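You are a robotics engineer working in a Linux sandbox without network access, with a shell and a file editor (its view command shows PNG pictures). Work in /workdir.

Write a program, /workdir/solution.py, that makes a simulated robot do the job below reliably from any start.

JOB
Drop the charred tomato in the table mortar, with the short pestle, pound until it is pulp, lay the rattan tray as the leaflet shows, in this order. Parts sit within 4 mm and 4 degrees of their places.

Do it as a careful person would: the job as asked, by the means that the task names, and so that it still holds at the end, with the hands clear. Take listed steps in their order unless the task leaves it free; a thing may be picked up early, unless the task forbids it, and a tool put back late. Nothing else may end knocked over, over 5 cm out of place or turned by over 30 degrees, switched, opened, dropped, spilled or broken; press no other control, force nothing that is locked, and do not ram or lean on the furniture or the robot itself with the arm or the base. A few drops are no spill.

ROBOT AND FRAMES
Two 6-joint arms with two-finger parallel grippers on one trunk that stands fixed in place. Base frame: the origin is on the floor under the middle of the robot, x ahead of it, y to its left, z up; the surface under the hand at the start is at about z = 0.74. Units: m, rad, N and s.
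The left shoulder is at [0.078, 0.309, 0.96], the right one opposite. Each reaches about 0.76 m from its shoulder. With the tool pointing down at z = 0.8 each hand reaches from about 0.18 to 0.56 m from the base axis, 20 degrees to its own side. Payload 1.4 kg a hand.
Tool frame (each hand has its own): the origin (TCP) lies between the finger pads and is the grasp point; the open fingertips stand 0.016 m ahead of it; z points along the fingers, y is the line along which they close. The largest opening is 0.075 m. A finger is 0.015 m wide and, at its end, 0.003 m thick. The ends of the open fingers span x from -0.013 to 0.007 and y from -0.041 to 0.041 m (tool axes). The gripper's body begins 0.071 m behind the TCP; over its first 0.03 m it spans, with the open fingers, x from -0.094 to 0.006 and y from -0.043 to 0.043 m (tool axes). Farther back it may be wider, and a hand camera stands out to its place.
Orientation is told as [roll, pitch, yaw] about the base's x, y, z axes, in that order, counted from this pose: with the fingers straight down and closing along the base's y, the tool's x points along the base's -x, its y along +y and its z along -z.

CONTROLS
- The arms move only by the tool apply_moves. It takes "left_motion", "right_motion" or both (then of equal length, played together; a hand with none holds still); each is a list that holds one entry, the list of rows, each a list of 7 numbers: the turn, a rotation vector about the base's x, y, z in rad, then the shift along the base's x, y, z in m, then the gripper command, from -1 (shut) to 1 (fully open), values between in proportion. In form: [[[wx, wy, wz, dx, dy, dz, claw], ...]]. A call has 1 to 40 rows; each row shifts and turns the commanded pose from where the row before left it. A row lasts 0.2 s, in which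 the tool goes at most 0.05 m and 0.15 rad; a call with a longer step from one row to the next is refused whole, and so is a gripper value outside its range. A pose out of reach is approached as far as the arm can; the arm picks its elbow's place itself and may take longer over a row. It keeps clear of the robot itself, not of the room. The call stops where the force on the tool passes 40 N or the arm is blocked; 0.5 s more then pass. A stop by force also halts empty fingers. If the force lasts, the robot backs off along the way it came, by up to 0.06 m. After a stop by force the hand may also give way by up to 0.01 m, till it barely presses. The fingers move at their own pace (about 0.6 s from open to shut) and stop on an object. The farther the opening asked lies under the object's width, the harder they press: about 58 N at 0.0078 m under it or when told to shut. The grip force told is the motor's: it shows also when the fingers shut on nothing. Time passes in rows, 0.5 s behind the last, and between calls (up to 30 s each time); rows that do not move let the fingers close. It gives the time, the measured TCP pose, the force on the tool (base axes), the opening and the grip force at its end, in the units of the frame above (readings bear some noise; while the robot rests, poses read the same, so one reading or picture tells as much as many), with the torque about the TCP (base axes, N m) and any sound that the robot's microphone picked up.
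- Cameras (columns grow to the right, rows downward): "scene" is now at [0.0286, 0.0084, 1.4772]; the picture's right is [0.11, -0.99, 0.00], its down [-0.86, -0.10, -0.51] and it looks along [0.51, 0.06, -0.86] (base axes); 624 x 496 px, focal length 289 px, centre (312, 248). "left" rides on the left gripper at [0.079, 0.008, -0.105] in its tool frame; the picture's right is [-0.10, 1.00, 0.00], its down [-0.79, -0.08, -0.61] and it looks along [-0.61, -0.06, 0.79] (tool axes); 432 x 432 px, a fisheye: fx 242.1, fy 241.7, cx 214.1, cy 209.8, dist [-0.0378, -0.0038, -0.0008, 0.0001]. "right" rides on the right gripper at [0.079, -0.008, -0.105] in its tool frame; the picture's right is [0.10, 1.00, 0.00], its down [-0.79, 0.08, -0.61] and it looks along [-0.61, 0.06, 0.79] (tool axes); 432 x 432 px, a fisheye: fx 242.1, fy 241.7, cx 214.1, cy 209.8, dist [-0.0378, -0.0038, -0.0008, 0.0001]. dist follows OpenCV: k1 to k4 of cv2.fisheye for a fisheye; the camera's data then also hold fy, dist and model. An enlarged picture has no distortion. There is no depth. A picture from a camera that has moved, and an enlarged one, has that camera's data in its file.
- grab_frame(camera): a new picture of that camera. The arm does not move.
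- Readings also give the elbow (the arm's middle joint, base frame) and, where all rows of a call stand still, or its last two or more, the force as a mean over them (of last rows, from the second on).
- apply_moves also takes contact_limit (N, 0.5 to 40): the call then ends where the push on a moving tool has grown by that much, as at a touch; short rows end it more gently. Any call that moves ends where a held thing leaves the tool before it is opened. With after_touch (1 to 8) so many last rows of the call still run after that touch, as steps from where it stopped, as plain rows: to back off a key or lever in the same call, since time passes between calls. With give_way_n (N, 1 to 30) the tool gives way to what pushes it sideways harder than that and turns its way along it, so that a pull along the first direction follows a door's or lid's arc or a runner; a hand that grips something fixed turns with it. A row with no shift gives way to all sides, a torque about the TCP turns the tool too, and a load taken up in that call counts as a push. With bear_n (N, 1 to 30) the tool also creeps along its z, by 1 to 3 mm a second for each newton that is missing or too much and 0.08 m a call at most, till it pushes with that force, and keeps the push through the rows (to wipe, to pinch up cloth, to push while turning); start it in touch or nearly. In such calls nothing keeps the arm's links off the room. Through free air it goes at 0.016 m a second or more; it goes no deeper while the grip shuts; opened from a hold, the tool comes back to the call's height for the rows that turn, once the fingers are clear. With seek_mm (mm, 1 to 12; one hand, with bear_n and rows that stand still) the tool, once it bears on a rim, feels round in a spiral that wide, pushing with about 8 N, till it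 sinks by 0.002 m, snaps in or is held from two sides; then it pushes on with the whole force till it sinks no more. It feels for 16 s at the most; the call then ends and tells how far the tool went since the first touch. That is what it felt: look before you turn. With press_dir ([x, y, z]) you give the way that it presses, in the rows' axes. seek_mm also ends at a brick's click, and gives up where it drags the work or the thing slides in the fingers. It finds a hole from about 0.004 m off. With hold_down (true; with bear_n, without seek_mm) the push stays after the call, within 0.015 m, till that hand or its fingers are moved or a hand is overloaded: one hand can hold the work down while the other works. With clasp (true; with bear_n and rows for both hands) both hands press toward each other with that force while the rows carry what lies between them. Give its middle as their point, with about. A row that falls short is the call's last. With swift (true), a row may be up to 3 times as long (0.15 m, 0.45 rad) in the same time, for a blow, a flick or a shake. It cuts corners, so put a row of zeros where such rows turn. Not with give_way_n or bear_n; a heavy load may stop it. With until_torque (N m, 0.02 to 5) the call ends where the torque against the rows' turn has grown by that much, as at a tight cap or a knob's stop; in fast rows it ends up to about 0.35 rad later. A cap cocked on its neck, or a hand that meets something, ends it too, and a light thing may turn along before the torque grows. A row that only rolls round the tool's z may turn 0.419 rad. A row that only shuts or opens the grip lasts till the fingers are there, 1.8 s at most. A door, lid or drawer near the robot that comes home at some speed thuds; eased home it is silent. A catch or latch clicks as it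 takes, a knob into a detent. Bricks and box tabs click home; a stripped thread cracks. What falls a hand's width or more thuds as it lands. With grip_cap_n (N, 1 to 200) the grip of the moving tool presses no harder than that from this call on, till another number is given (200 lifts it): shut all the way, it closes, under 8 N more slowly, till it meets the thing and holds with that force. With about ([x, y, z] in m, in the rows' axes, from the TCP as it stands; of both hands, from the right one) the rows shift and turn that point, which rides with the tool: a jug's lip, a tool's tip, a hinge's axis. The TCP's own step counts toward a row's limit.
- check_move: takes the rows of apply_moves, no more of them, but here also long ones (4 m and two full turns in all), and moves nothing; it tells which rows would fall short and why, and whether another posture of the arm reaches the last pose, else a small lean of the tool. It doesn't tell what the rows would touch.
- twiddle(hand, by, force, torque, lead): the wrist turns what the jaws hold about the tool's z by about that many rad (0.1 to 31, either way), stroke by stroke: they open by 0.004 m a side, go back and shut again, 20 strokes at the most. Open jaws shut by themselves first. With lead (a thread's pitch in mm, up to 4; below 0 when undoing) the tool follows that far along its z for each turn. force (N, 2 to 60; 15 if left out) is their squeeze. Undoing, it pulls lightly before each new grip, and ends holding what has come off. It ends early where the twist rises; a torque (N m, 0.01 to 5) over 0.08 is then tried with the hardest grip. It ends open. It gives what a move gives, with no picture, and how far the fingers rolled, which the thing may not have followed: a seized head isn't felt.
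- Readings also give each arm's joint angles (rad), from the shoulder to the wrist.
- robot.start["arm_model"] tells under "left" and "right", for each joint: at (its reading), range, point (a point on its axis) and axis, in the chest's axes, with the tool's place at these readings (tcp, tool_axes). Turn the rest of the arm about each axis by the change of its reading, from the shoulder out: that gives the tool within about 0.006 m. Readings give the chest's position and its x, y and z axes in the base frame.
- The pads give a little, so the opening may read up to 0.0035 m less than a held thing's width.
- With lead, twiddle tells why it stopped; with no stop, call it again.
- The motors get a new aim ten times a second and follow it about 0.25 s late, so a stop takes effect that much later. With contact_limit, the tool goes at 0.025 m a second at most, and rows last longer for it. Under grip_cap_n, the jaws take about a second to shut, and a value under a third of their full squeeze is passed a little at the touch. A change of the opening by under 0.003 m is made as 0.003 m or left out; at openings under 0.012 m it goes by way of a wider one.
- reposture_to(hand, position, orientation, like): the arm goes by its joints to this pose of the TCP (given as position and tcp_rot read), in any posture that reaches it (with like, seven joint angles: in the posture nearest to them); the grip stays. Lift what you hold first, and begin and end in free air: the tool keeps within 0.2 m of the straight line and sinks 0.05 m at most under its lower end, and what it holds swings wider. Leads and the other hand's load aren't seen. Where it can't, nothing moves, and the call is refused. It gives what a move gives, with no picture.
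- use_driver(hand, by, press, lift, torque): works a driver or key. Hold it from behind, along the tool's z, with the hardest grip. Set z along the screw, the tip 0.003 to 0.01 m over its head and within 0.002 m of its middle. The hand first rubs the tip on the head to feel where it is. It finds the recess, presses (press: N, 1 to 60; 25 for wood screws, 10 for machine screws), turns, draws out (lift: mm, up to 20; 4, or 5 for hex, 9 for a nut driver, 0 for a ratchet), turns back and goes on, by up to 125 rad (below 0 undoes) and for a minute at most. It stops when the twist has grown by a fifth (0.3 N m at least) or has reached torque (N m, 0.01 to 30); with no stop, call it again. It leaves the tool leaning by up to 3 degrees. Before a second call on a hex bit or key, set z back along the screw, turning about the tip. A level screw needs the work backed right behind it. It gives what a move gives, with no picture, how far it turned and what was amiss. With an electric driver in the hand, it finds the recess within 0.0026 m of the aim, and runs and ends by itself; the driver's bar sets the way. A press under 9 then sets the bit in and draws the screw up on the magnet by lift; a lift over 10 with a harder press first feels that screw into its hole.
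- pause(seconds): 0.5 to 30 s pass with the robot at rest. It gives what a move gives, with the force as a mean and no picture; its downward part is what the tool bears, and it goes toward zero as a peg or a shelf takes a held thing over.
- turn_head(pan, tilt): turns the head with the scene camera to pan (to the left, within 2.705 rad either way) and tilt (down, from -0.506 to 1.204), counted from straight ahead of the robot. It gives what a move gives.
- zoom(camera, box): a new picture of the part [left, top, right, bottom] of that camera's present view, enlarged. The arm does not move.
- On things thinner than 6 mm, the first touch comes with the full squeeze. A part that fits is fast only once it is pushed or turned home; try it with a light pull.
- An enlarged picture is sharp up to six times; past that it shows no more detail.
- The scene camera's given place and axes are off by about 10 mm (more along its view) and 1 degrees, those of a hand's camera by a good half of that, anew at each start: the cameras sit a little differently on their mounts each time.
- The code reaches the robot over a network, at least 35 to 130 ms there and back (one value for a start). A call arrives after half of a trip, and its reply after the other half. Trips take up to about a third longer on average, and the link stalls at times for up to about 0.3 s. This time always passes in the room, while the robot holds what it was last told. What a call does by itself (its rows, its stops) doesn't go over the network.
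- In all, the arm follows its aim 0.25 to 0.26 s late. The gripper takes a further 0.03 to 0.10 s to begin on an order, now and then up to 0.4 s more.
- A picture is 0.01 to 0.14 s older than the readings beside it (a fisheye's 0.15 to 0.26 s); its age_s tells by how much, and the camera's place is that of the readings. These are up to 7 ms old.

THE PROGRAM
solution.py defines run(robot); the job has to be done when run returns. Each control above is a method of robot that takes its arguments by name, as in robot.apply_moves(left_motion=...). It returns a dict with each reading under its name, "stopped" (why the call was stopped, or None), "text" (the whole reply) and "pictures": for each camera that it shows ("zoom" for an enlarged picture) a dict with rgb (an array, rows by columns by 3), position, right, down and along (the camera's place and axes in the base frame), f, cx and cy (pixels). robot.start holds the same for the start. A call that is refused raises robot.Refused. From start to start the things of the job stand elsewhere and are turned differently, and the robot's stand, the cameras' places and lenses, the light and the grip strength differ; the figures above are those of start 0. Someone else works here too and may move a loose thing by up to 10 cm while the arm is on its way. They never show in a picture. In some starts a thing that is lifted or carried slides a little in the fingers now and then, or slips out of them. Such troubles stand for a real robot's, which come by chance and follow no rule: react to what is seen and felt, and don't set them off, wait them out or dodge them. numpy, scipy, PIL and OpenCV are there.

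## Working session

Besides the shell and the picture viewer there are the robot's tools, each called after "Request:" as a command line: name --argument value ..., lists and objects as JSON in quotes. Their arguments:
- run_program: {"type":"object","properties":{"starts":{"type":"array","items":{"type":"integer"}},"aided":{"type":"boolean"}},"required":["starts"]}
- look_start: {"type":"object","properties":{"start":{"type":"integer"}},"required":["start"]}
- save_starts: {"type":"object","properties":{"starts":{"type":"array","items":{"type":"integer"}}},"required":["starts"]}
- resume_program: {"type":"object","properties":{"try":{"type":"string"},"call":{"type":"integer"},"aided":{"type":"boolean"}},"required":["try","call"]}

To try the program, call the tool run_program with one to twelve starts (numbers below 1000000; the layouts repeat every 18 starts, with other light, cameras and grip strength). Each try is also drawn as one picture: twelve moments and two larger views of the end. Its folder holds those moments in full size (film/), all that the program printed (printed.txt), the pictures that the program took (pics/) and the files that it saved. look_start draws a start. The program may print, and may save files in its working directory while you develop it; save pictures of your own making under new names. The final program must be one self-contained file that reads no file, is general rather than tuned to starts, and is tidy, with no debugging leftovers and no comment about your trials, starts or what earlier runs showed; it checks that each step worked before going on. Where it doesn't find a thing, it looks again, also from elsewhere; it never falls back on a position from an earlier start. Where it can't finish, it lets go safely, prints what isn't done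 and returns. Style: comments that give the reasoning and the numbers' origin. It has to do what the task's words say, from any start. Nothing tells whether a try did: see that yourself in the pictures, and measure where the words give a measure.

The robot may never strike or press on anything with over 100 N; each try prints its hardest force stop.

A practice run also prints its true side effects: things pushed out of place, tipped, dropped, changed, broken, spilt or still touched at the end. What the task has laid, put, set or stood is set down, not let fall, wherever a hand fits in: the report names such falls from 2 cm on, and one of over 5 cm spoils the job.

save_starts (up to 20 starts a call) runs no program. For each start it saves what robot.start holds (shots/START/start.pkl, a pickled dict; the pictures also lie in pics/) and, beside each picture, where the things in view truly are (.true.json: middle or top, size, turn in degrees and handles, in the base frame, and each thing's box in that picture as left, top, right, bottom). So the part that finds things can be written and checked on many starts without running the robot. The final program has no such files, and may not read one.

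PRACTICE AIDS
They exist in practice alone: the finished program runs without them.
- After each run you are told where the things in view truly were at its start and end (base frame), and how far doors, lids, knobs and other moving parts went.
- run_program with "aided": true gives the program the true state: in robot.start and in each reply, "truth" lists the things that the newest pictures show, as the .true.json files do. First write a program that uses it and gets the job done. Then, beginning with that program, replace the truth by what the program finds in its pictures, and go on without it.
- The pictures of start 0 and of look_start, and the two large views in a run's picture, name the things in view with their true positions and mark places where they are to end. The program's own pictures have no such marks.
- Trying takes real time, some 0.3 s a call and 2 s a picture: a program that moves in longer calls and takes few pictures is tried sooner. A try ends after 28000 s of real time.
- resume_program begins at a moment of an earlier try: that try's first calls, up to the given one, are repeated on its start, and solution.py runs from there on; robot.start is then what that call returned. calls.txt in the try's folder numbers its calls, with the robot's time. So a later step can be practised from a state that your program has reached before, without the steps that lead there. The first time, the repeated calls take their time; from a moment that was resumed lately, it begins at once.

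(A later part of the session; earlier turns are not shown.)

View /tmp/a.png

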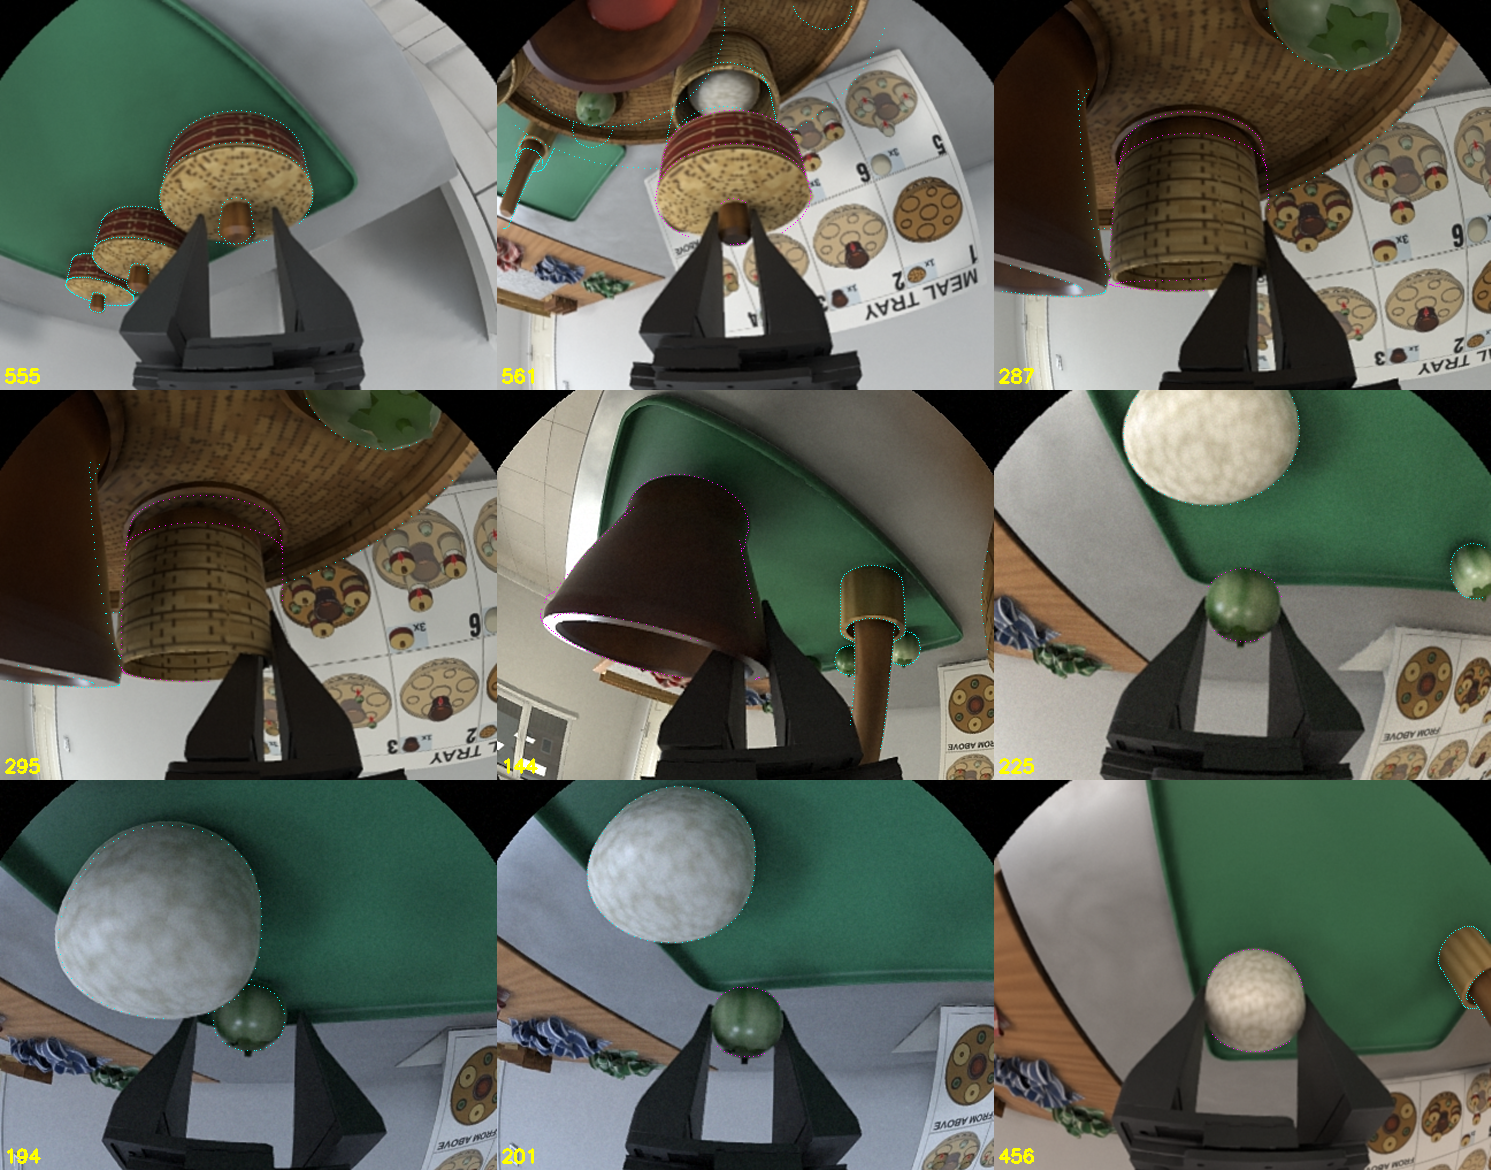

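```bash
cd /workdir/dev; wc -l src/*; cat src/00_head.py src/10_kin.py src/20_shapes.py src/30_view.py
```

```text
   23 src/00_head.py
  119 src/10_kin.py
  207 src/20_shapes.py
   88 src/30_view.py
  225 src/40_fit.py
  196 src/50_table.py
   96 src/60_gripper.py
  297 src/70_arm.py
  237 src/80_handling.py
  160 src/90_job.py
 1648 total
"""Pound the tomato in the mortar, then lay the rattan tray as the leaflet shows.

Every part is a solid of revolution of known size, so it is found by fitting its outline to
a picture.  The scene camera stands still and defines the frame in which the parts are kept.
The arms' readings are off by more than the 4 mm asked for, so each hand camera is located
against the tray's weave and the parts' outlines.  That calibrates the arm, and it guides the
last millimetres of every pick and every placing.  After each step the scene camera checks
the table again, and the next step is chosen from what it shows.

Lengths are in metres and angles in radians unless a table says millimetres.
"""
import cv2
import numpy as np
from scipy.optimize import least_squares

MM = 0.001
UP = np.array([0.0, 0.0, 1.0])


class Setback(Exception):
    """A step went wrong in a way that another look and another attempt may mend."""


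# ---------------------------------------------------------------------------------------------
# Rotations and the arms' kinematics.  These work on stacks of poses as well as on single ones.
# ---------------------------------------------------------------------------------------------

def norm(v):
    return np.linalg.norm(v, axis=-1)


def unit(v):
    return v / np.maximum(norm(v)[..., None], 1e-12)


def rot(vector):
    return cv2.Rodrigues(np.array(vector, float))[0]


def rotvec(matrix):
    return cv2.Rodrigues(np.array(matrix, float))[0][:, 0]


def turn(axis, angle):
    """Rotation about the axis 'x', 'y' or 'z'."""
    k = "xyz".index(axis)
    i, j = (k + 1) % 3, (k + 2) % 3
    m = np.zeros(np.shape(angle) + (3, 3))
    m[..., k, k] = 1
    m[..., i, i] = m[..., j, j] = np.cos(angle)
    m[..., j, i] = np.sin(angle)
    m[..., i, j] = -np.sin(angle)
    return m


def apply(matrix, vector):
    return (matrix @ np.asarray(vector, float)[..., None])[..., 0]


def heading(angle):
    return apply(turn("z", angle), [1, 0, 0])


def lattice(*axes):
    """All combinations of the values, one to a row."""
    return np.stack(np.meshgrid(*axes, indexing="ij"), -1).reshape(-1, len(axes))


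# Links and joint ranges are those of the robot's arm_model.  The joints are counted here as
# yaw, shoulder, elbow, wrist pitch, wrist roll and spin.
SIDE = {"left": 1.0, "right": -1.0}
DOWN = np.diag([-1.0, 1.0, -1.0])
AXES = "zyyyxz"
LINKS = np.array([[0, 0, 0], [0.02, 0, 0], [0, 0, 0.264], [0.245, 0, 0.06], [0, 0, -0.074],
                  [0, 0, 0]])
WRIST = np.array([-0.044, 0, -0.1663])
UPPER_ARM, FOREARM = norm(LINKS[2]), norm(LINKS[3])
STRAIGHT_ELBOW = -np.arctan2(LINKS[3, 0], LINKS[3, 2])
# The elbow is kept 0.25 rad from straight, where the tool would stop following small steps.
JOINT_MIN = np.array([-2.58, -1.536, STRAIGHT_ELBOW + 0.25, -3.107, -1.536, -2.059])
JOINT_MAX = np.array([2.58, 2.059, 1.483, -0.035, 1.536, 2.059])


def shoulder(hand):
    return np.array([0.06, 0.3 * SIDE[hand], 0.96])


def tool_axes(azimuth, tilt, roll=0.0):
    """The tool leaning by tilt, fingertips toward azimuth; with no roll the jaws close level."""
    return turn("z", azimuth) @ turn("x", roll) @ turn("y", -tilt) @ DOWN


def forward(hand, q):
    """The tool's position and axes, and each joint's position and axis."""
    p, axes, points, lines = shoulder(hand) + 0 * q[..., :3], np.eye(3), [], []
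    for j, name in enumerate(AXES):
        p = p + apply(axes, LINKS[j])
        axes = axes @ turn(name, q[..., j])
        points.append(p)
        lines.append(axes[..., "xyz".index(name)])
    axes = axes @ DOWN
    return p - apply(axes, WRIST), axes, np.stack(points, -2), np.stack(lines, -2)


def inverse(hand, p, axes):
    """Joint angles with the elbow up.  Out of reach the elbow comes out straight."""
    w = p + apply(axes, WRIST) - shoulder(hand)
    yaw = np.arctan2(w[..., 1], w[..., 0])
    m = turn("z", -yaw) @ axes @ DOWN
    roll = -np.arcsin(np.clip(m[..., 1, 2], -1, 1))
    pitch = np.arctan2(m[..., 0, 2], m[..., 2, 2])
    spin = np.arctan2(m[..., 1, 0], m[..., 1, 1])
    out = norm(w[..., :2]) - LINKS[1, 0] - LINKS[4, 2] * np.sin(pitch)
    up = w[..., 2] - LINKS[4, 2] * np.cos(pitch)
    span = np.hypot(out, up)

    def corner(a, b, opposite):
        return np.arccos(np.clip((a * a + b * b - opposite ** 2) / (2 * a * b), -1, 1))

    lift = np.arctan2(out, up) - corner(UPPER_ARM, span, FOREARM)
    elbow = STRAIGHT_ELBOW + np.pi - corner(UPPER_ARM, FOREARM, span)
    return np.stack([yaw, lift, elbow, pitch - lift - elbow, roll, spin], -1)


def joint_room(q):
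    return np.minimum(q - JOINT_MIN, JOINT_MAX - q).min(-1)


def gravity_torque(hand, q):
    """Torque on the three pitch joints.  Rough link masses do: the give per N m is fitted."""
    p, axes, joints, lines = forward(hand, q)
    centres = [(joints[..., j, :] + joints[..., j + 1, :]) / 2 for j in (1, 2, 3)]
    centres.append(p + apply(axes, [-0.04, 0, -0.1]))
    weights = 9.8 * np.array([1.3, 0.9, 0.8, 0.7])
    outward = heading(q[..., 0])
    torque = np.zeros_like(q)
    for j in (1, 2, 3):
        for centre, weight in zip(centres[j - 1:], weights[j - 1:]):
            torque[..., j] += weight * ((centre - joints[..., j, :]) * outward).sum(-1)
    return torque


# ---------------------------------------------------------------------------------------------
# The parts
# ---------------------------------------------------------------------------------------------

class Shape:
    """A solid of revolution.

    profile: (radius, height) in mm, from the foot's middle outward, up and back to the axis.
    creases: corners of the profile that show as a line even where they are no silhouette.
    faint: corners that do not show, since the same material lies behind them.
    """
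    CELL, FIELD = 0.5 * MM, 0.09    # grain of the distance table, and its reach round the solid

    def __init__(self, profile, creases=(), faint=(), step=2.5 * MM):
        self.profile = v = np.array(profile, float) * MM
        self.radius, self.height = v.max(0)
        self.step = step
        self.sides = d = np.diff(v, axis=0)
        self.normals = unit(np.column_stack([d[:, 1], -d[:, 0]]))
        self.convex = np.r_[False, d[:-1, 0] * d[1:, 1] > d[:-1, 1] * d[1:, 0]]
        self.convex[list(faint)] = False
        self.creased = np.isin(np.arange(len(d)), creases)
        # An outline is made of arcs of the corners' circles and of lines along the sides.
        self.arcs = np.array([(i, a) for i in range(1, len(d)) for a in np.linspace(
            0, 2 * np.pi, max(8, int(2 * np.pi * v[i, 0] / step)), endpoint=False)])
        counts = np.maximum(1, norm(d) / step).astype(int)
        self.lines = np.array([(i, (k + 0.5) / n) for i, n in enumerate(counts)
                               for k in range(n) if self.normals[i, 0] > 1e-6])
        size = (np.array([self.height + 2 * self.FIELD, self.radius + self.FIELD]) / self.CELL)
        solid = np.zeros(size.astype(int), np.uint8)
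        cv2.fillPoly(solid, [np.round((v + [0, self.FIELD]) / self.CELL).astype(np.int32)], 1)
        self.table = self.CELL * (cv2.distanceTransform(1 - solid, cv2.DIST_L2, 5)
                                  - cv2.distanceTransform(solid, cv2.DIST_L2, 5))

    def outline(self, eye):
        """Points of the outline seen from eye, with their tangents and outward normals."""
        v, d, n = self.profile, self.sides, self.normals
        away = norm(eye[:2])
        i, angle = self.arcs[:, 0].astype(int), self.arcs[:, 1]
        below, above = (n[j, 0] * (away * np.cos(angle) - v[i, 0])
                        + n[j, 1] * (eye[2] - v[i, 1]) > 0 for j in (i - 1, i))
        shown = ((below != above) & self.convex[i]) | (below & above & self.creased[i])
        i, angle = i[shown], angle[shown]
        j, along = self.lines[:, 0].astype(int), self.lines[:, 1:]
        grazing = (v[j, 0] - n[j, 1] * (eye[2] - v[j, 1]) / n[j, 0]) / max(away, 1e-6)
        shown = np.tile(np.flatnonzero(abs(grazing) < 1), 2)
        j, along = j[shown], along[shown]
        sides = np.arccos(grazing[shown]) * np.repeat([1, -1], len(shown) // 2)
        spun = turn("z", np.r_[angle, sides] + np.arctan2(eye[1], eye[0]))
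        points = np.insert(np.vstack([v[i], v[j] + along * d[j]]), 1, 0, axis=1)
        normals = np.insert(np.vstack([n[i - 1] + n[i], n[j]]), 1, 0, axis=1)
        tangents = np.vstack([np.tile([0, 1, 0], (len(i), 1)), np.insert(d[j], 1, 0, axis=1)])
        return apply(spun, points), apply(spun, unit(tangents)), apply(spun, normals)

    def hit(self, eye, rays):
        """How far each ray goes till it meets one of the profile's cones; inf if it misses."""
        start = self.profile[:-1]
        rise = np.where(abs(self.sides[:, 1]) < 1e-5, 1e-5, self.sides[:, 1])
        slope = self.sides[:, 0] / rise
        radius, growth = start[:, 0] + slope * (eye[2] - start[:, 1]), rays[:, 2:] * slope
        a = (rays[:, :2] ** 2).sum(1)[:, None] - growth ** 2 + 1e-15
        b = (rays[:, :2] @ eye[:2])[:, None] - radius * growth
        square = b * b - a * (eye[:2] @ eye[:2] - radius ** 2)
        way = (np.sqrt(np.maximum(square, 0)) * [[[-1]], [[1]]] - b) / a
        along = (eye[2] + way * rays[:, 2:] - start[:, 1]) / rise
        met = (square > 0) & (along >= 0) & (along <= 1) & (way > 0)
        return np.where(met, way, np.inf).min((0, 2))

    def distance(self, points):
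        rows = ((points[..., 2] + self.FIELD) / self.CELL + 0.5).astype(int)
        columns = (np.hypot(points[..., 0], points[..., 1]) / self.CELL + 0.5).astype(int)
        return self.table[rows.clip(0, len(self.table) - 1),
                          columns.clip(0, self.table.shape[1] - 1)]

    def skin(self, count):
        """Points spread evenly over the surface, along a golden-angle spiral."""
        v = self.profile
        area = np.r_[0, np.cumsum(norm(self.sides) * (v[:-1, 0] + v[1:, 0]))]
        at = (np.arange(count) + 0.5) / count * area[-1]
        radius, height = (np.interp(at, area, v[:, k])[:, None] for k in (0, 1))
        return radius * heading(2.4 * np.arange(count)) + height * UP


def bun(radius, height, squareness):
    """The profile of a superellipsoid."""
    t = np.linspace(-np.pi / 2, np.pi / 2, 15)
    wide, high = abs(np.cos(t)) ** (2 / squareness), abs(np.sin(t)) ** (2 / squareness)
    return np.column_stack([radius * wide, height / 2 * (1 + np.sign(t) * high)])


def hoop(inner, outer, height):
    return [(0, 0), (outer, 0), (outer, height), (inner, height), (inner, 0.1), (0, 0.1)]


# Profiles as measured from the parts' outlines in enlarged pictures.
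SHAPES = {
    "tray": Shape([(0, 0), (80, 0), (80, 60), (167.6, 61), (167.7, 83.3), (164.3, 86),
                   (161.3, 86), (160, 68.5), (0, 68.5)], faint=(6,), step=6 * MM),
    "mortar": Shape([(0, 0), (36.9, 0), (36.5, 10), (34, 14), (53.5, 75), (55.2, 77),
                     (55.2, 83), (48.5, 83), (31, 26.4), (20, 19), (0, 17)]),
    "pestle": Shape([(0, 0), (12, 3), (16.2, 12), (16.2, 30), (12.7, 71), (11, 135),
                     (8.3, 140), (0, 140)]),
    "cup": Shape([(0, 0), (26, 0), (25, 40.5), (20.3, 40.5), (20.3, 0.1), (0, 0.1)]),
    "basket": Shape([(0, 0), (37.2, 0), (38, 12), (37.5, 68), (34.4, 68), (34.6, 13),
                     (0, 13)], creases=(2, 5)),
    "lid": Shape([(0, 28), (40, 28), (40, 0), (42.7, 0), (42.7, 28.2), (42.9, 31), (7.9, 32.2),
                  (9.4, 48), (6.3, 52), (0, 52)], creases=(4, 6)),
    "rice ball": Shape(bun(27, 44, 3.1)),
    "aubergine": Shape(bun(18.9, 33.8, 2.25)),
    "tomato": Shape(bun(22.3, 32, 2.2)),
    "mortar ring": Shape(hoop(40, 45, 8)),
    "basket ring": Shape(hoop(41, 46, 6.5)),
    "aubergine ring": Shape(hoop(22, 26, 6.5)),
}
# Lowest and highest (log red/green, log green/blue) of each material, the camera's cast taken
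# off: what most of its pixels have, widened a little for colour thrown on it by its neighbours.
HUES = {
    "tray": ((0.18, 0.3), (0.42, 0.62)),
    "mortar": ((0.2, 0.0), (1.0, 0.55)),
    "pestle": ((0.22, 0.28), (0.42, 0.56)),
    "cup": ((0.03, 0.28), (0.28, 0.56)),
    "basket": ((0.08, 0.28), (0.27, 0.62)),
    "lid": ((0.08, 0.03), (0.7, 0.56)),
    "rice ball": ((-0.12, -0.02), (0.13, 0.24)),
    "aubergine": ((-0.38, 0.14), (-0.02, 0.75)),
    "tomato": ((0.62, 0.05), (1.6, 0.65)),
    "mat": ((-0.75, 0.13), (-0.34, 0.38)),
}
TABLE = 0.740           # as the task gives it; the scene camera's height is fitted to this
MAT_FLOOR = 5 * MM      # the green serving trays' floor over the table
TRAY_FLOOR = 68.5 * MM  # the rattan tray's floor over its foot
# What goes into or onto what, and the height of its foot over that vessel's foot.
SEATS = {"tomato": ("mortar", 18 * MM), "pestle": ("cup", 0.0), "mortar": ("tray", TRAY_FLOOR),
         "aubergine": ("tray", TRAY_FLOOR), "basket": ("tray", TRAY_FLOOR),
         "rice ball": ("basket", 13 * MM), "lid": ("basket", 40 * MM)}
# The middles of the cane rings on the tray's floor, as measured in its picture.
RINGS = {"mortar": np.zeros((1, 3)), "basket": 0.113 * heading(np.radians([0, 120, 240])),
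         "aubergine": 0.118 * heading(np.radians([60, 180, 300]))}


class Thing:
    """A part, with the position of its foot's middle and its axes."""

    def __init__(self, kind, p, axes=np.eye(3)):
        self.kind, self.shape = kind, SHAPES[kind]
        self.p, self.axes = np.array(p, float), axes
        self.in_tool_frame = False

    @property
    def middle(self):
        return self.p + self.axes[:, 2] * self.shape.height / 2

    @property
    def hinge(self):
        """The point about which it is likeliest to turn: between the fingers if it is held."""
        return np.zeros(3) if self.in_tool_frame else self.middle

    @property
    def size(self):
        """The radius of a ball round the middle that holds it all."""
        return np.hypot(self.shape.radius, self.shape.height / 2)

    @property
    def lean(self):
        return np.arccos(np.clip(self.axes[2, 2], -1, 1))

    def copy(self):
        return Thing(self.kind, self.p, self.axes)

    def solids(self):
        """The thing itself, and for the tray its rings as well."""
        rings = RINGS if self.kind == "tray" else {}
        return [self] + [Thing(f"{kind} ring", self.p + self.axes @ (middle + TRAY_FLOOR * UP))
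                         for kind in rings for middle in rings[kind]]

    def outline(self, eye):
        points, tangents, normals = self.shape.outline((eye - self.p) @ self.axes)
        return self.p + points @ self.axes.T, tangents @ self.axes.T, normals @ self.axes.T

    def hit(self, eye, rays):
        way = np.full(len(rays), np.inf)
        to_middle = self.middle - eye
        near = to_middle @ to_middle - (rays @ to_middle) ** 2 < self.size ** 2
        if near.any():
            way[near] = self.shape.hit((eye - self.p) @ self.axes, rays[near] @ self.axes)
        return way

    def distance(self, points):
        return self.shape.distance((points - self.p) @ self.axes)


class Place:
    """Where a part's foot belongs: at an offset from the vessel that takes it, or from the base."""

    def __init__(self, vessel, offset):
        self.vessel, self.offset = vessel, offset

    @property
    def p(self):
        return self.offset if self.vessel is None else self.vessel.p + self.vessel.axes @ self.offset


def first_hit(things, eye, rays):
    return np.min([np.full(len(rays), np.inf)]
                  + [solid.hit(eye, rays) for t in things for solid in t.solids()], axis=0)


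# ---------------------------------------------------------------------------------------------
# Pictures
# ---------------------------------------------------------------------------------------------

def blur(image, width):
    return cv2.GaussianBlur(image, (0, 0), width)


def tones(rgb):
    """Log brightness, log red/green and log green/blue: shade changes only the first."""
    level = np.log(blur(rgb.astype(np.float32), 0.7) + 10)
    return np.dstack([level.mean(2), -np.diff(level, axis=2)])


def colour_cast(rgb):
    """A camera's cast.  Walls, floor, table and robot are grey, so it is the commonest hue."""
    hues = tones(rgb)[rgb.max(2) > 40][:, 1:]
    cast = np.median(hues, axis=0)
    for width in (0.2, 0.1, 0.05):
        cast = np.average(hues, axis=0, weights=(norm(hues - cast) < width) + 1e-9)
    return np.r_[0, cast].astype(np.float32)


def hue_gap(tone, kind):
    """How far the tones lie outside the material's hues."""
    low, high = np.float32(HUES[kind])
    return norm(tone[..., 1:] - tone[..., 1:].clip(low, high))


def sample(image, pixels):
    """The image between its pixels.  OpenCV takes the places as a table of limited width."""
    flat = pixels.reshape(-1, 2).astype(np.float32)
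    table = np.pad(flat, ((0, 512 - len(flat) % 512), (0, 0))).reshape(-1, 512, 2)
    values = cv2.remap(image, table, None, cv2.INTER_LINEAR, borderMode=cv2.BORDER_REPLICATE)
    channels = image.shape[2:]
    return values.reshape(-1, *channels)[:len(flat)].reshape(pixels.shape[:-1] + channels)


class View:
    """A picture with its camera's lens, position p and axes."""

    def __init__(self, picture, cast):
        self.rgb = picture["rgb"].astype(np.float32)
        self.tones = tones(self.rgb) - cast
        self.p = np.array(picture["position"], float)
        self.axes = rot(rotvec(np.column_stack([picture[k] for k in ("right", "down", "along")])))
        self.focal = np.array([picture["f"], picture.get("fy", picture["f"])])
        self.centre = np.array([picture["cx"], picture["cy"]]) - 0.5  # given from a pixel's edge
        self.fisheye = picture.get("dist")
        # The part of the picture that shows the room: no border, no black corners, no gripper.
        self.open = np.zeros(self.rgb.shape[:2], np.uint8)
        self.open[5:-5, 5:-5] = 1
        if self.fisheye is not None:
            rows, columns = np.indices(self.open.shape)
            self.open[norm((np.dstack([columns, rows]) - self.centre) / self.focal) > 0.93] = 0

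    def bend(self, angle):
        return angle * np.polyval([*self.fisheye[::-1], 1], angle * angle)

    def project(self, points):
        q = (points - self.p) @ self.axes
        if self.fisheye is None:
            return q[..., :2] / np.maximum(q[..., 2:], 1e-3) * self.focal + self.centre
        angle = np.minimum(np.arctan2(norm(q[..., :2]), q[..., 2]), 1.7)
        return unit(q[..., :2]) * self.bend(angle)[..., None] * self.focal + self.centre

    def rays(self, pixels):
        m = (pixels - self.centre) / self.focal
        if self.fisheye is not None:
            angle = bent = norm(m)
            for _ in range(6):
                angle = angle + bent - self.bend(angle)
            m = unit(m) * np.tan(np.clip(angle, 0, 1.5))[..., None]
        return unit(np.insert(m, 2, 1, axis=-1)) @ self.axes.T

    def on_level(self, pixels, z):
        rays = self.rays(pixels)
        return self.p + rays * (z - self.p[2]) / np.minimum(rays[..., 2:], -1e-3)

    def shows(self, pixels):
        return sample(self.open, pixels) > 0

    def slopes(self, points):
        """How the pixels move with the points: one 2 x 3 matrix each."""
        shifted = self.project(points[:, None] + 1e-5 * np.eye(3))
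        return (shifted - self.project(points)[:, None]).transpose(0, 2, 1) / 1e-5
```

```bash
cd /workdir/dev; cat src/40_fit.py src/50_table.py
```

```text
# ---------------------------------------------------------------------------------------------
# Fitting outlines and the weave
# ---------------------------------------------------------------------------------------------

EDGE_WEIGHTS = np.float32([0.7, 2.5, 1.5])  # hue counts most, since shadows have edges too


def doubt(across, up, lean=1e-5, yaw=1e-5):
    """Standard deviations of a pose, in the base's axes."""
    return np.array([across, across, up, lean, lean, yaw])


KNOWN = doubt(0.8 * MM, 0.5 * MM)  # a part as the scene camera has measured it
STANDING = doubt(0.02, 0.01 * MM)  # upright on a known floor, anywhere near
LOOSE = doubt(0.02, 0.01, 0.15)    # it may also lean or sit high


def visible_outline(view, thing, others=()):
    """The outline's points that nothing hides, their pixels, and the normals in the picture."""
    points, tangents, outward = thing.outline(view.p)
    pixels = view.project(points)
    normals = unit(view.project(points + 1e-5 * tangents) - pixels)[:, ::-1] * [-1, 1]
    normals *= np.sign(((view.project(points + 1e-5 * outward) - pixels) * normals).sum(1))[:, None]
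    seen = view.shows(pixels)
    blockers = [thing] + [t for t in others if t is not thing]
    way = first_hit(blockers, view.p, view.rays((pixels + 1.5 * normals)[seen]))
    seen[seen] = way > norm(points[seen] - view.p) - 6 * MM
    return points[seen], pixels[seen], normals[seen]


def find_edges(view, kind, pixels, normals, reach):
    """The offset along each normal to the material's edge, and whether there is one."""
    steps = np.arange(-reach - 2, reach + 2.01, 0.5)
    sideways = np.arange(-2, 3)[:, None, None] * normals[:, ::-1] * [-1, 1]
    places = (pixels + sideways)[:, :, None] + normals[:, None] * steps[:, None]
    tone, rgb = sample(view.tones, places).mean(0), sample(view.rgb, places).mean(0)
    steps = steps[4:-4]
    inside, outside = (tone[:, :-8] + tone[:, 2:-6]) / 2, (tone[:, 8:] + tone[:, 6:-2]) / 2
    strength = norm((inside - outside) * EDGE_WEIGHTS)
    strength /= 1 + (hue_gap(tone[:, :-8], kind) / 0.2) ** 2
    best = (strength * np.exp(-0.5 * (steps / reach) ** 2)).argmax(1)
    # Logarithms would drag a blurred edge to its dark side, so it is centred on plain values.
    weight = norm(rgb[:, 2:-6] - rgb[:, 6:-2]) ** 3 * (abs(steps - steps[best, None]) < 1.6)
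    offsets = (weight * steps).sum(1) / (weight.sum(1) + 1e-9)
    return offsets, strength[np.arange(len(best)), best] > 0.1


def support(view, thing, others=()):
    """The share of the thing's visible outline that the picture bears out."""
    points, pixels, normals = visible_outline(view, thing, others)
    if len(points) < 10:
        return 0.0
    # The tomato is no true solid of revolution: its radius varies by 2.5 mm either way.
    slack = (3 if thing.kind == "tomato" else 0.4) * MM
    allowed = 0.7 + slack * view.focal[0] / norm(thing.middle - view.p)
    offsets, found = find_edges(view, thing.kind, pixels, normals, np.ceil(allowed + 2))
    return np.mean(found & (abs(offsets) < allowed))


def cover(view, thing, others=()):
    """The share of the thing's visible surface that has its material's hue."""
    points = thing.p + thing.shape.skin(150) @ thing.axes.T
    points += 0.15 * (thing.middle - points)
    pixels, rays = view.project(points), unit(points - view.p)
    hidden = first_hit([t for t in others if t is not thing], view.p, rays)
    seen = view.shows(pixels) & (thing.hit(view.p, rays) < hidden)
    matching = hue_gap(sample(view.tones, pixels[seen]), thing.kind) == 0
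    return matching.sum() / max(seen.sum(), 10)


def likeness(view, thing, others=()):
    """From 0 to 1.  Up to half of the tomato's skin is charred and has no telling hue."""
    coloured = 0.5 if thing.kind == "tomato" else 0.9
    return min(support(view, thing, others), cover(view, thing, others) / coloured)


def fit(views, doubts, others=(), reaches=(6, 3, 2), camera=None, marks=None):
    """Shifts things, and the camera if wanted, till the outlines lie on the pictures' edges.

    views share one camera pose.  doubts maps each thing to how well its pose is known.  others
    only hide.  camera is (pivot, doubt).  marks are (points, pixels) known in the first view.
    Returns the covariance of the camera's shift and turn about the pivot.
    """
    pivot, camera_doubt = camera or (views[0].p, doubt(1e-6, 1e-6, 1e-6, 1e-6))
    prior = np.concatenate([camera_doubt, *doubts.values()]) ** -2.0
    total, information = np.zeros(len(prior)), np.diag(prior)

    def equations(pull, points, k=None, thing=None):
        rows = np.zeros((len(points), len(prior)))
        rows[:, :6] = -np.hstack([pull, np.cross(points - pivot, pull)])
        if thing is not None:
            rows[:, 6 * k:6 * k + 6] = np.hstack([pull, np.cross(points - thing.hinge, pull)])
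        return rows

    for reach in reaches:
        rows, gaps, weights = [], [], []
        for view in views:
            for k, thing in enumerate(doubts, 1):
                points, pixels, normals = visible_outline(view, thing, {*doubts, *others})
                if len(points) == 0:
                    continue
                offsets, found = find_edges(view, thing.kind, pixels, normals, reach)
                pull = (normals[:, None] @ view.slopes(points))[:, 0]
                rows.append(equations(pull, points, k, thing))
                gaps.append(offsets)
                # Points nearer together than 5 pixels share their errors.
                spacing = thing.shape.step * view.focal[0] / norm(points - view.p)
                weights.append(found * np.minimum(1, spacing / 5))
        if marks is not None:
            points, pixels = marks
            rows.append(equations(views[0].slopes(points).reshape(-1, 3), points.repeat(2, 0)))
            gaps.append((pixels - views[0].project(points)).ravel())
            weights.append(np.full(pixels.size, 2.0))
        if not rows:
            break
        rows, gaps, weights = np.vstack(rows), np.concatenate(gaps), np.concatenate(weights)
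        step = np.zeros(len(prior))
        # Edges that disagree with the rest lose their weight by and by.
        for scale in np.array([4, 1, 0.5, 0.3, 0.3, 0.3]) * reach:
            weighted = rows.T * (weights / 0.5 ** 2 / (1 + ((gaps - rows @ step) / scale) ** 2))
            information = weighted @ rows + np.diag(prior)
            step = np.linalg.solve(information, weighted @ gaps - prior * total)
        total += step
        for view in views:
            view.p = pivot + step[:3] + rot(step[3:6]) @ (view.p - pivot)
            view.axes = rot(step[3:6]) @ view.axes
        for thing, change in zip(doubts, step[6:].reshape(-1, 6)):
            thing.p = thing.hinge + change[:3] + rot(change[3:]) @ (thing.p - thing.hinge)
            thing.axes = rot(change[3:]) @ thing.axes
    return np.linalg.inv(information)[:6, :6]


def likely_places(view, kind, feet, others=(), axes=np.eye(3), count=6):
    """Of the candidate foot positions, those where colour and edges best suggest such a thing."""
    shape = SHAPES[kind]
    matching = (hue_gap(view.tones, kind) == 0) * view.open
    feet = feet[view.shows(view.project(feet + axes[:, 2] * shape.height / 2))]
    skin = shape.skin(12)
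    skin = (skin + 0.25 * (UP * shape.height / 2 - skin)) @ axes.T
    colour = sample(matching, view.project(feet[:, None] + skin)).mean(1)
    feet, colour = feet[colour > 0.3], colour[colour > 0.3]
    for other in others:
        apart = other.distance(feet[:, None] + skin).min(1) > -MM
        feet, colour = feet[apart], colour[apart]
    smooth = blur(view.tones * EDGE_WEIGHTS, 1.5)
    score = np.zeros(len(feet))
    # An outline hardly changes within 6 cm, so one serves for all candidates in such a cell.
    cells = np.floor(feet[:, :2] / 0.06) @ [1, 1000]
    for cell in np.unique(cells):
        group = np.flatnonzero(cells == cell)
        thing = Thing(kind, feet[group].mean(0), axes)
        points, _, normals = visible_outline(view, thing)
        every = len(points) // 50 + 1
        pixels, normals = view.project(feet[group, None] + points[::every] - thing.p), normals[::every]
        contrast = norm(sample(smooth, pixels - 2 * normals) - sample(smooth, pixels + 2 * normals))
        score[group] = np.minimum(contrast, 0.5).sum(1) / max(len(normals), 20) * colour[group]
    places = []
    while len(places) < count and score.max(initial=0) > 0:
        places.append(feet[score.argmax()])
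        score[norm(feet - places[-1]) < 0.6 * shape.radius] = 0
    return places


def candidates(view, kind, feet, others=(), pose_doubt=STANDING, axes=np.eye(3), count=5):
    """Things of this kind fitted at the likeliest of the feet.  Most of them won't be real."""
    things = [Thing(kind, p, axes) for p in likely_places(view, kind, feet, others, axes, count)]
    for thing in things:
        fit([view], {thing: pose_doubt}, others)
    return things


class Weave:
    """The rattan tray's floor seen from above: a pattern in which a camera can place itself."""
    GRAIN, PATCH, HALF = 0.7 * MM, 14, 300  # a pixel; half a patch and half the map in pixels

    def __init__(self, view, tray, things):
        across = np.arange(-self.HALF, self.HALF) * self.GRAIN
        self.tray, self.grid = tray, lattice(across, across, [TRAY_FLOOR]).reshape(len(across), -1, 3)
        self.pattern, self.mask = self.flatten(view, things)
        spots = lattice(*[np.arange(-200, 201, 20)] * 2)
        self.spots = spots[norm(spots) * self.GRAIN < 0.148] + self.HALF

    def flatten(self, view, things):
        """The floor as a map, and where it shows.  Only fine detail is kept, which shade spares."""
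        floor = self.tray.p + self.grid @ self.tray.axes.T
        pixels, coarse = view.project(floor), floor[2::5, 2::5] - view.p
        way = first_hit(things, view.p, unit(coarse).reshape(-1, 3)).reshape(len(coarse), -1)
        free = np.float32(way > norm(coarse) - MM).repeat(5, 0).repeat(5, 1)
        mask = cv2.erode(free * view.shows(pixels), np.ones((5, 5)))
        grey = np.log(sample(view.rgb[..., :2].mean(2), pixels) + 10)
        shade = blur(grey * mask, 4) / (blur(mask, 4) + 1e-6)
        return (blur(grey, 0.9) - shade).clip(-0.2, 0.2) * mask, mask

    def marks(self, view, things, reach):
        """Points of the floor and their pixels, looked for within reach; None if too few."""
        reach, half = int(reach / self.GRAIN), self.PATCH
        pattern, mask = self.flatten(view, things)
        sums = ((pattern, self.pattern), (pattern ** 2, self.mask), (mask, self.pattern ** 2),
                (mask, self.mask))
        enough, pairs = 0.4 * (2 * half + 1) ** 2, []

        def window(image, spot, size):
            return image[spot[0] - size:spot[0] + size + 1, spot[1] - size:spot[1] + size + 1]

        for spot in self.spots:
            if (window(mask, spot, half) * window(self.mask, spot, half)).sum() < enough:
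                continue
            product, here, there, shared = (
                cv2.matchTemplate(window(a, spot, half + reach), window(b, spot, half), cv2.TM_CCORR)
                for a, b in sums)
            match = product / np.sqrt(abs(here * there) + 1e-6) * np.minimum(1, shared / enough)
            i, j = np.unravel_index(match.argmax(), match.shape)
            if match[i, j] > 0.55 and 0 < min(i, j) and max(i, j) < 2 * reach:
                peak = [k + (a - c) / (2 * (a - 2 * b + c) - 1e-9) for k, (a, b, c) in
                        ((i, match[i - 1:i + 2, j]), (j, match[i, j - 1:j + 2]))]
                point = self.grid[tuple(spot)]
                pairs.append((point, point + np.r_[np.subtract(peak, reach), 0] * self.GRAIN))
        if len(pairs) < 8:
            return None
        points, found = self.tray.p + np.array(pairs).transpose(1, 0, 2) @ self.tray.axes.T
        # The weave nearly repeats, so only matches that agree on one plane are kept.
        agree = cv2.findHomography(points[:, :2], found[:, :2], cv2.RANSAC, MM)[1][:, 0] > 0
        return (points[agree], view.project(found[agree])) if agree.sum() >= 8 else None


# ---------------------------------------------------------------------------------------------
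# The table as the scene camera sees it
# ---------------------------------------------------------------------------------------------

# What there is to find.  Tall things come first, so that what they hide is allowed for.
STOCK = {"mortar": 1, "cup": 1, "pestle": 1, "basket": 3, "lid": 3, "rice ball": 3,
         "tomato": 1, "aubergine": 3}


class Table:
    def __init__(self, robot):
        self.robot = robot
        self.cast = colour_cast(robot.start["pictures"]["scene"]["rgb"])
        self.camera = View(robot.start["pictures"]["scene"], self.cast)
        self.things, self.mats, self.stock = [], [], dict(STOCK)
        self.tray, self.weave, self.lost = Thing("tray", [0, 0, TABLE]), None, []

    def all(self, kind):
        return [t for t in self.things if t.kind == kind]

    def picture(self, middle=None, radius=None):
        """The whole view, or an enlargement of a ball round middle, with the fitted camera pose."""
        if middle is None:
            picture = self.robot.grab_frame(camera="scene")["pictures"]["scene"]
        else:
            half = radius * self.camera.focal[0] / ((middle - self.camera.p) @ self.camera.axes[:, 2])
            limit = np.array(self.camera.open.shape[::-1]) - half
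            centre = self.camera.project(middle).clip(half, limit)
            box = np.r_[centre - half, centre + half].tolist()
            picture = self.robot.zoom(camera="scene", box=box)["pictures"]["zoom"]
        view = View(picture, self.cast)
        view.p, view.axes = self.camera.p, self.camera.axes
        return view

    def places(self, kind):
        """Where things of this kind belong, the farthest first, so that none is in another's way."""
        vessel, height = SEATS[kind]
        offsets = RINGS.get(kind, [np.zeros(3)])
        places = [Place(t, offset + height * UP) for t in self.all(vessel) for offset in offsets]
        return sorted(places, key=lambda place: -place.p[0])

    def inside_mats(self, points):
        """How far within a mat's edge the points lie."""
        return np.max([np.full(points.shape[:-1], -1.0)]
                      + [depth_within(mat, points) for mat in self.mats], axis=0)

    def ground(self, points):
        """The points dropped onto the table, a mat or the tray."""
        z = TABLE + MAT_FLOOR * (self.inside_mats(points) > 0)
        on_tray = norm(points[..., :2] - self.tray.p[:2]) < self.tray.shape.radius - 0.012
        return np.insert(points[..., :2], 2, np.where(on_tray, TABLE + TRAY_FLOOR, z), axis=-1)

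    def find_tray(self):
        """Finds the tray and the mats in the whole view, and returns an enlargement of the tray."""
        feet = lattice(np.arange(0.2, 0.8, 0.008), np.arange(-0.4, 0.4, 0.008), [TABLE])
        for _ in range(3):
            whole = self.picture()
            found = candidates(whole, "tray", feet, pose_doubt=doubt(0.03, 0.03))
            tray = max(found, key=lambda t: likeness(whole, t), default=None)
            if found and likeness(whole, tray) > 0.45:
                break
        else:
            raise Setback("the rattan tray is not to be seen")
        self.tray.p = whole.on_level(whole.project(tray.p), TABLE)
        green = (hue_gap(whole.tones, "mat") == 0).astype(np.uint8)
        green = cv2.morphologyEx(green, cv2.MORPH_CLOSE, np.ones((3, 3), np.uint8))
        self.mats = []
        for contour in cv2.findContours(green, cv2.RETR_EXTERNAL, cv2.CHAIN_APPROX_NONE)[0]:
            edge = whole.on_level(contour[:, 0], TABLE + 1.5 * MAT_FLOOR)
            box = cv2.minAreaRect(edge[:, :2].astype(np.float32))
            if min(box[1]) > 0.18 and norm(box[0] - tray.p[:2]) < 0.55:
                self.mats.append(cv2.convexHull(cv2.boxPoints(box))[:, 0].astype(float))
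        return self.tray_picture()

    def read_tray(self, view):
        """Takes the weave, and the tray's turn from its rings, which are redder than the floor."""
        def redness(yaw):
            return sample(red, view.project(self.tray.p + rings @ turn("z", -yaw))).mean()

        circle = heading(np.linspace(0, 2 * np.pi, 60, endpoint=False))
        rings = np.vstack([RINGS[kind][:, None] + (SHAPES[kind].radius + 4.5 * MM) * circle
                           for kind in ("basket", "aubergine")]) + (TRAY_FLOOR + 3 * MM) * UP
        red = blur(view.tones[..., 1].clip(0.28, 0.42), 1.5)
        rough = max(np.radians(np.arange(-60, 60)), key=redness)
        self.tray.axes = turn("z", max(rough + np.radians(np.arange(-1, 1, 0.1)), key=redness))
        self.weave = Weave(view, self.tray, self.things)

    def feet(self, view, kind):
        """Where in this view a thing of this kind could stand, on a 4 mm grid."""
        feet = self.tray.p + lattice(np.arange(-0.35, 0.3, 0.004), np.arange(-0.7, 0.7, 0.004), [0])
        feet = self.ground(feet[view.shows(view.project(feet + 0.03 * UP))])
        for place in self.places(kind) if kind in SEATS else ():
            feet[norm((feet - place.p)[:, :2]) < 0.015, 2] = place.p[2]
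        return feet

    def missing(self):
        return [kind for kind, count in self.stock.items() if len(self.all(kind)) < count]

    def search(self, views):
        for kind in self.missing():
            found = [(view, thing) for view in views
                     for thing in candidates(view, kind, self.feet(view, kind), self.things)]
            while found and kind in self.missing():
                view, best = max(found, key=lambda pair: likeness(*pair, self.things))
                if likeness(view, best, self.things) < 0.6:
                    break
                self.enter(best)
                found = [(v, t) for v, t in found if norm(t.p - best.p) > 1.5 * t.shape.radius]

    def enter(self, found):
        """Lists a thing.  If one like it was lost, it is that one, which plans may refer to."""
        thing = min((t for t in self.lost if t.kind == found.kind),
                    key=lambda t: norm(t.p - found.p), default=found)
        thing.p, thing.axes = found.p, found.axes
        self.things.append(thing)
        self.lost = [t for t in self.lost if t is not thing]

    def lose(self, thing):
        self.things.remove(thing)
        self.lost.append(thing)

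    def tray_picture(self):
        return self.picture(self.tray.p + 0.085 * UP, 0.18)

    def mat_pictures(self):
        return [self.picture(np.r_[mat.mean(0), TABLE + 0.03], 0.19) for mat in self.mats]

    def survey(self):
        """The first look: finds everything, and the scene camera's own errors.

        The parts are of known size and stand level, so what they seem to lean or float is the
        camera's error.  The tray tells it roughly, all parts together finely.
        """
        views, self.things = [self.find_tray()], [self.tray]
        for reaches in ((12, 6, 3, 2), (2, 2)):
            fit(views, {t: STANDING for t in self.things if t.kind != "tomato"}, reaches=reaches,
                camera=(self.tray.p, doubt(1e-6, 0.02, 0.02)))
            self.camera.p, self.camera.axes = views[0].p, views[0].axes
            if len(views) == 1:
                views = [self.find_tray()] + self.mat_pictures()
                fit(views[:1], {self.tray: STANDING})
                self.search(views[1:])
        self.read_tray(views[0])

    def track_tray(self):
        """Follows the tray by its weave, or finds it anew if it has gone far.  Gives its picture."""
        tray, view = self.tray, self.tray_picture()
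        marks = self.weave.marks(view, self.things, 8 * MM)
        if marks is None or len(marks[0]) < 25:
            view = self.find_tray()
            fit([view], {tray: STANDING}, self.things)
            self.read_tray(view)
            return view
        was, now = marks[0], view.on_level(marks[1], tray.p[2] + TRAY_FLOOR)
        a, b = was - was.mean(0), now - now.mean(0)
        twist = turn("z", np.arctan2(np.cross(a, b)[:, 2].sum(), (a * b).sum()))
        tray.p, tray.axes = now.mean(0) + twist @ (tray.p - was.mean(0)), twist @ tray.axes
        return view

    def redness(self, mortar):
        """How bright in red the darkest quarter of the mortar's contents is."""
        view = self.picture(mortar.middle, 0.15)
        points = lattice(*[np.arange(-0.026, 0.027, 0.002)] * 2, [0.035])
        points = mortar.p + points[norm(points[:, :2]) < 0.026]
        seen = mortar.hit(view.p, unit(points - view.p)) > norm(points - view.p)
        return np.percentile(sample(view.rgb[..., 0], view.project(points[seen])), 25)

    def review(self, held=()):
        """Measures every part again, and looks for those that are no longer where they were."""
        views = [self.track_tray()] + self.mat_pictures()
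        for thing in [t for t in self.things[1:] if t not in held]:
            view = max(views, key=lambda v: len(visible_outline(v, thing)[0]))
            if not view.shows(view.project(thing.middle)):
                view = self.picture(thing.middle, 0.15)
                views.append(view)
            shown = [len(visible_outline(view, thing, others)[0]) for others in (self.things, ())]
            if shown[0] < 15:
                continue
            seen, others = thing.copy(), [t for t in self.things if t is not thing]
            fit([view], {seen: doubt(3 * MM, 0.01 * MM)}, others, (5, 3, 2))
            if likeness(view, seen, others) > 0.45:
                thing.p = seen.p
            elif shown[0] > 0.7 * shown[1] or cover(view, thing, others) < 0.5:
                self.lose(thing)
        self.search(views)
        for side in (1, -1):
            if self.missing():
                self.search([self.picture(self.tray.p + [-0.03, 0.35 * side, 0], 0.3)])


def depth_within(polygon, points):
    """How far the points lie inside a convex polygon whose corners run anticlockwise."""
    inward = unit(np.roll(polygon, -1, 0) - polygon)[:, ::-1] * [-1, 1]
    return (points[..., :2] @ inward.T - (polygon * inward).sum(1)).min(-1)
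```

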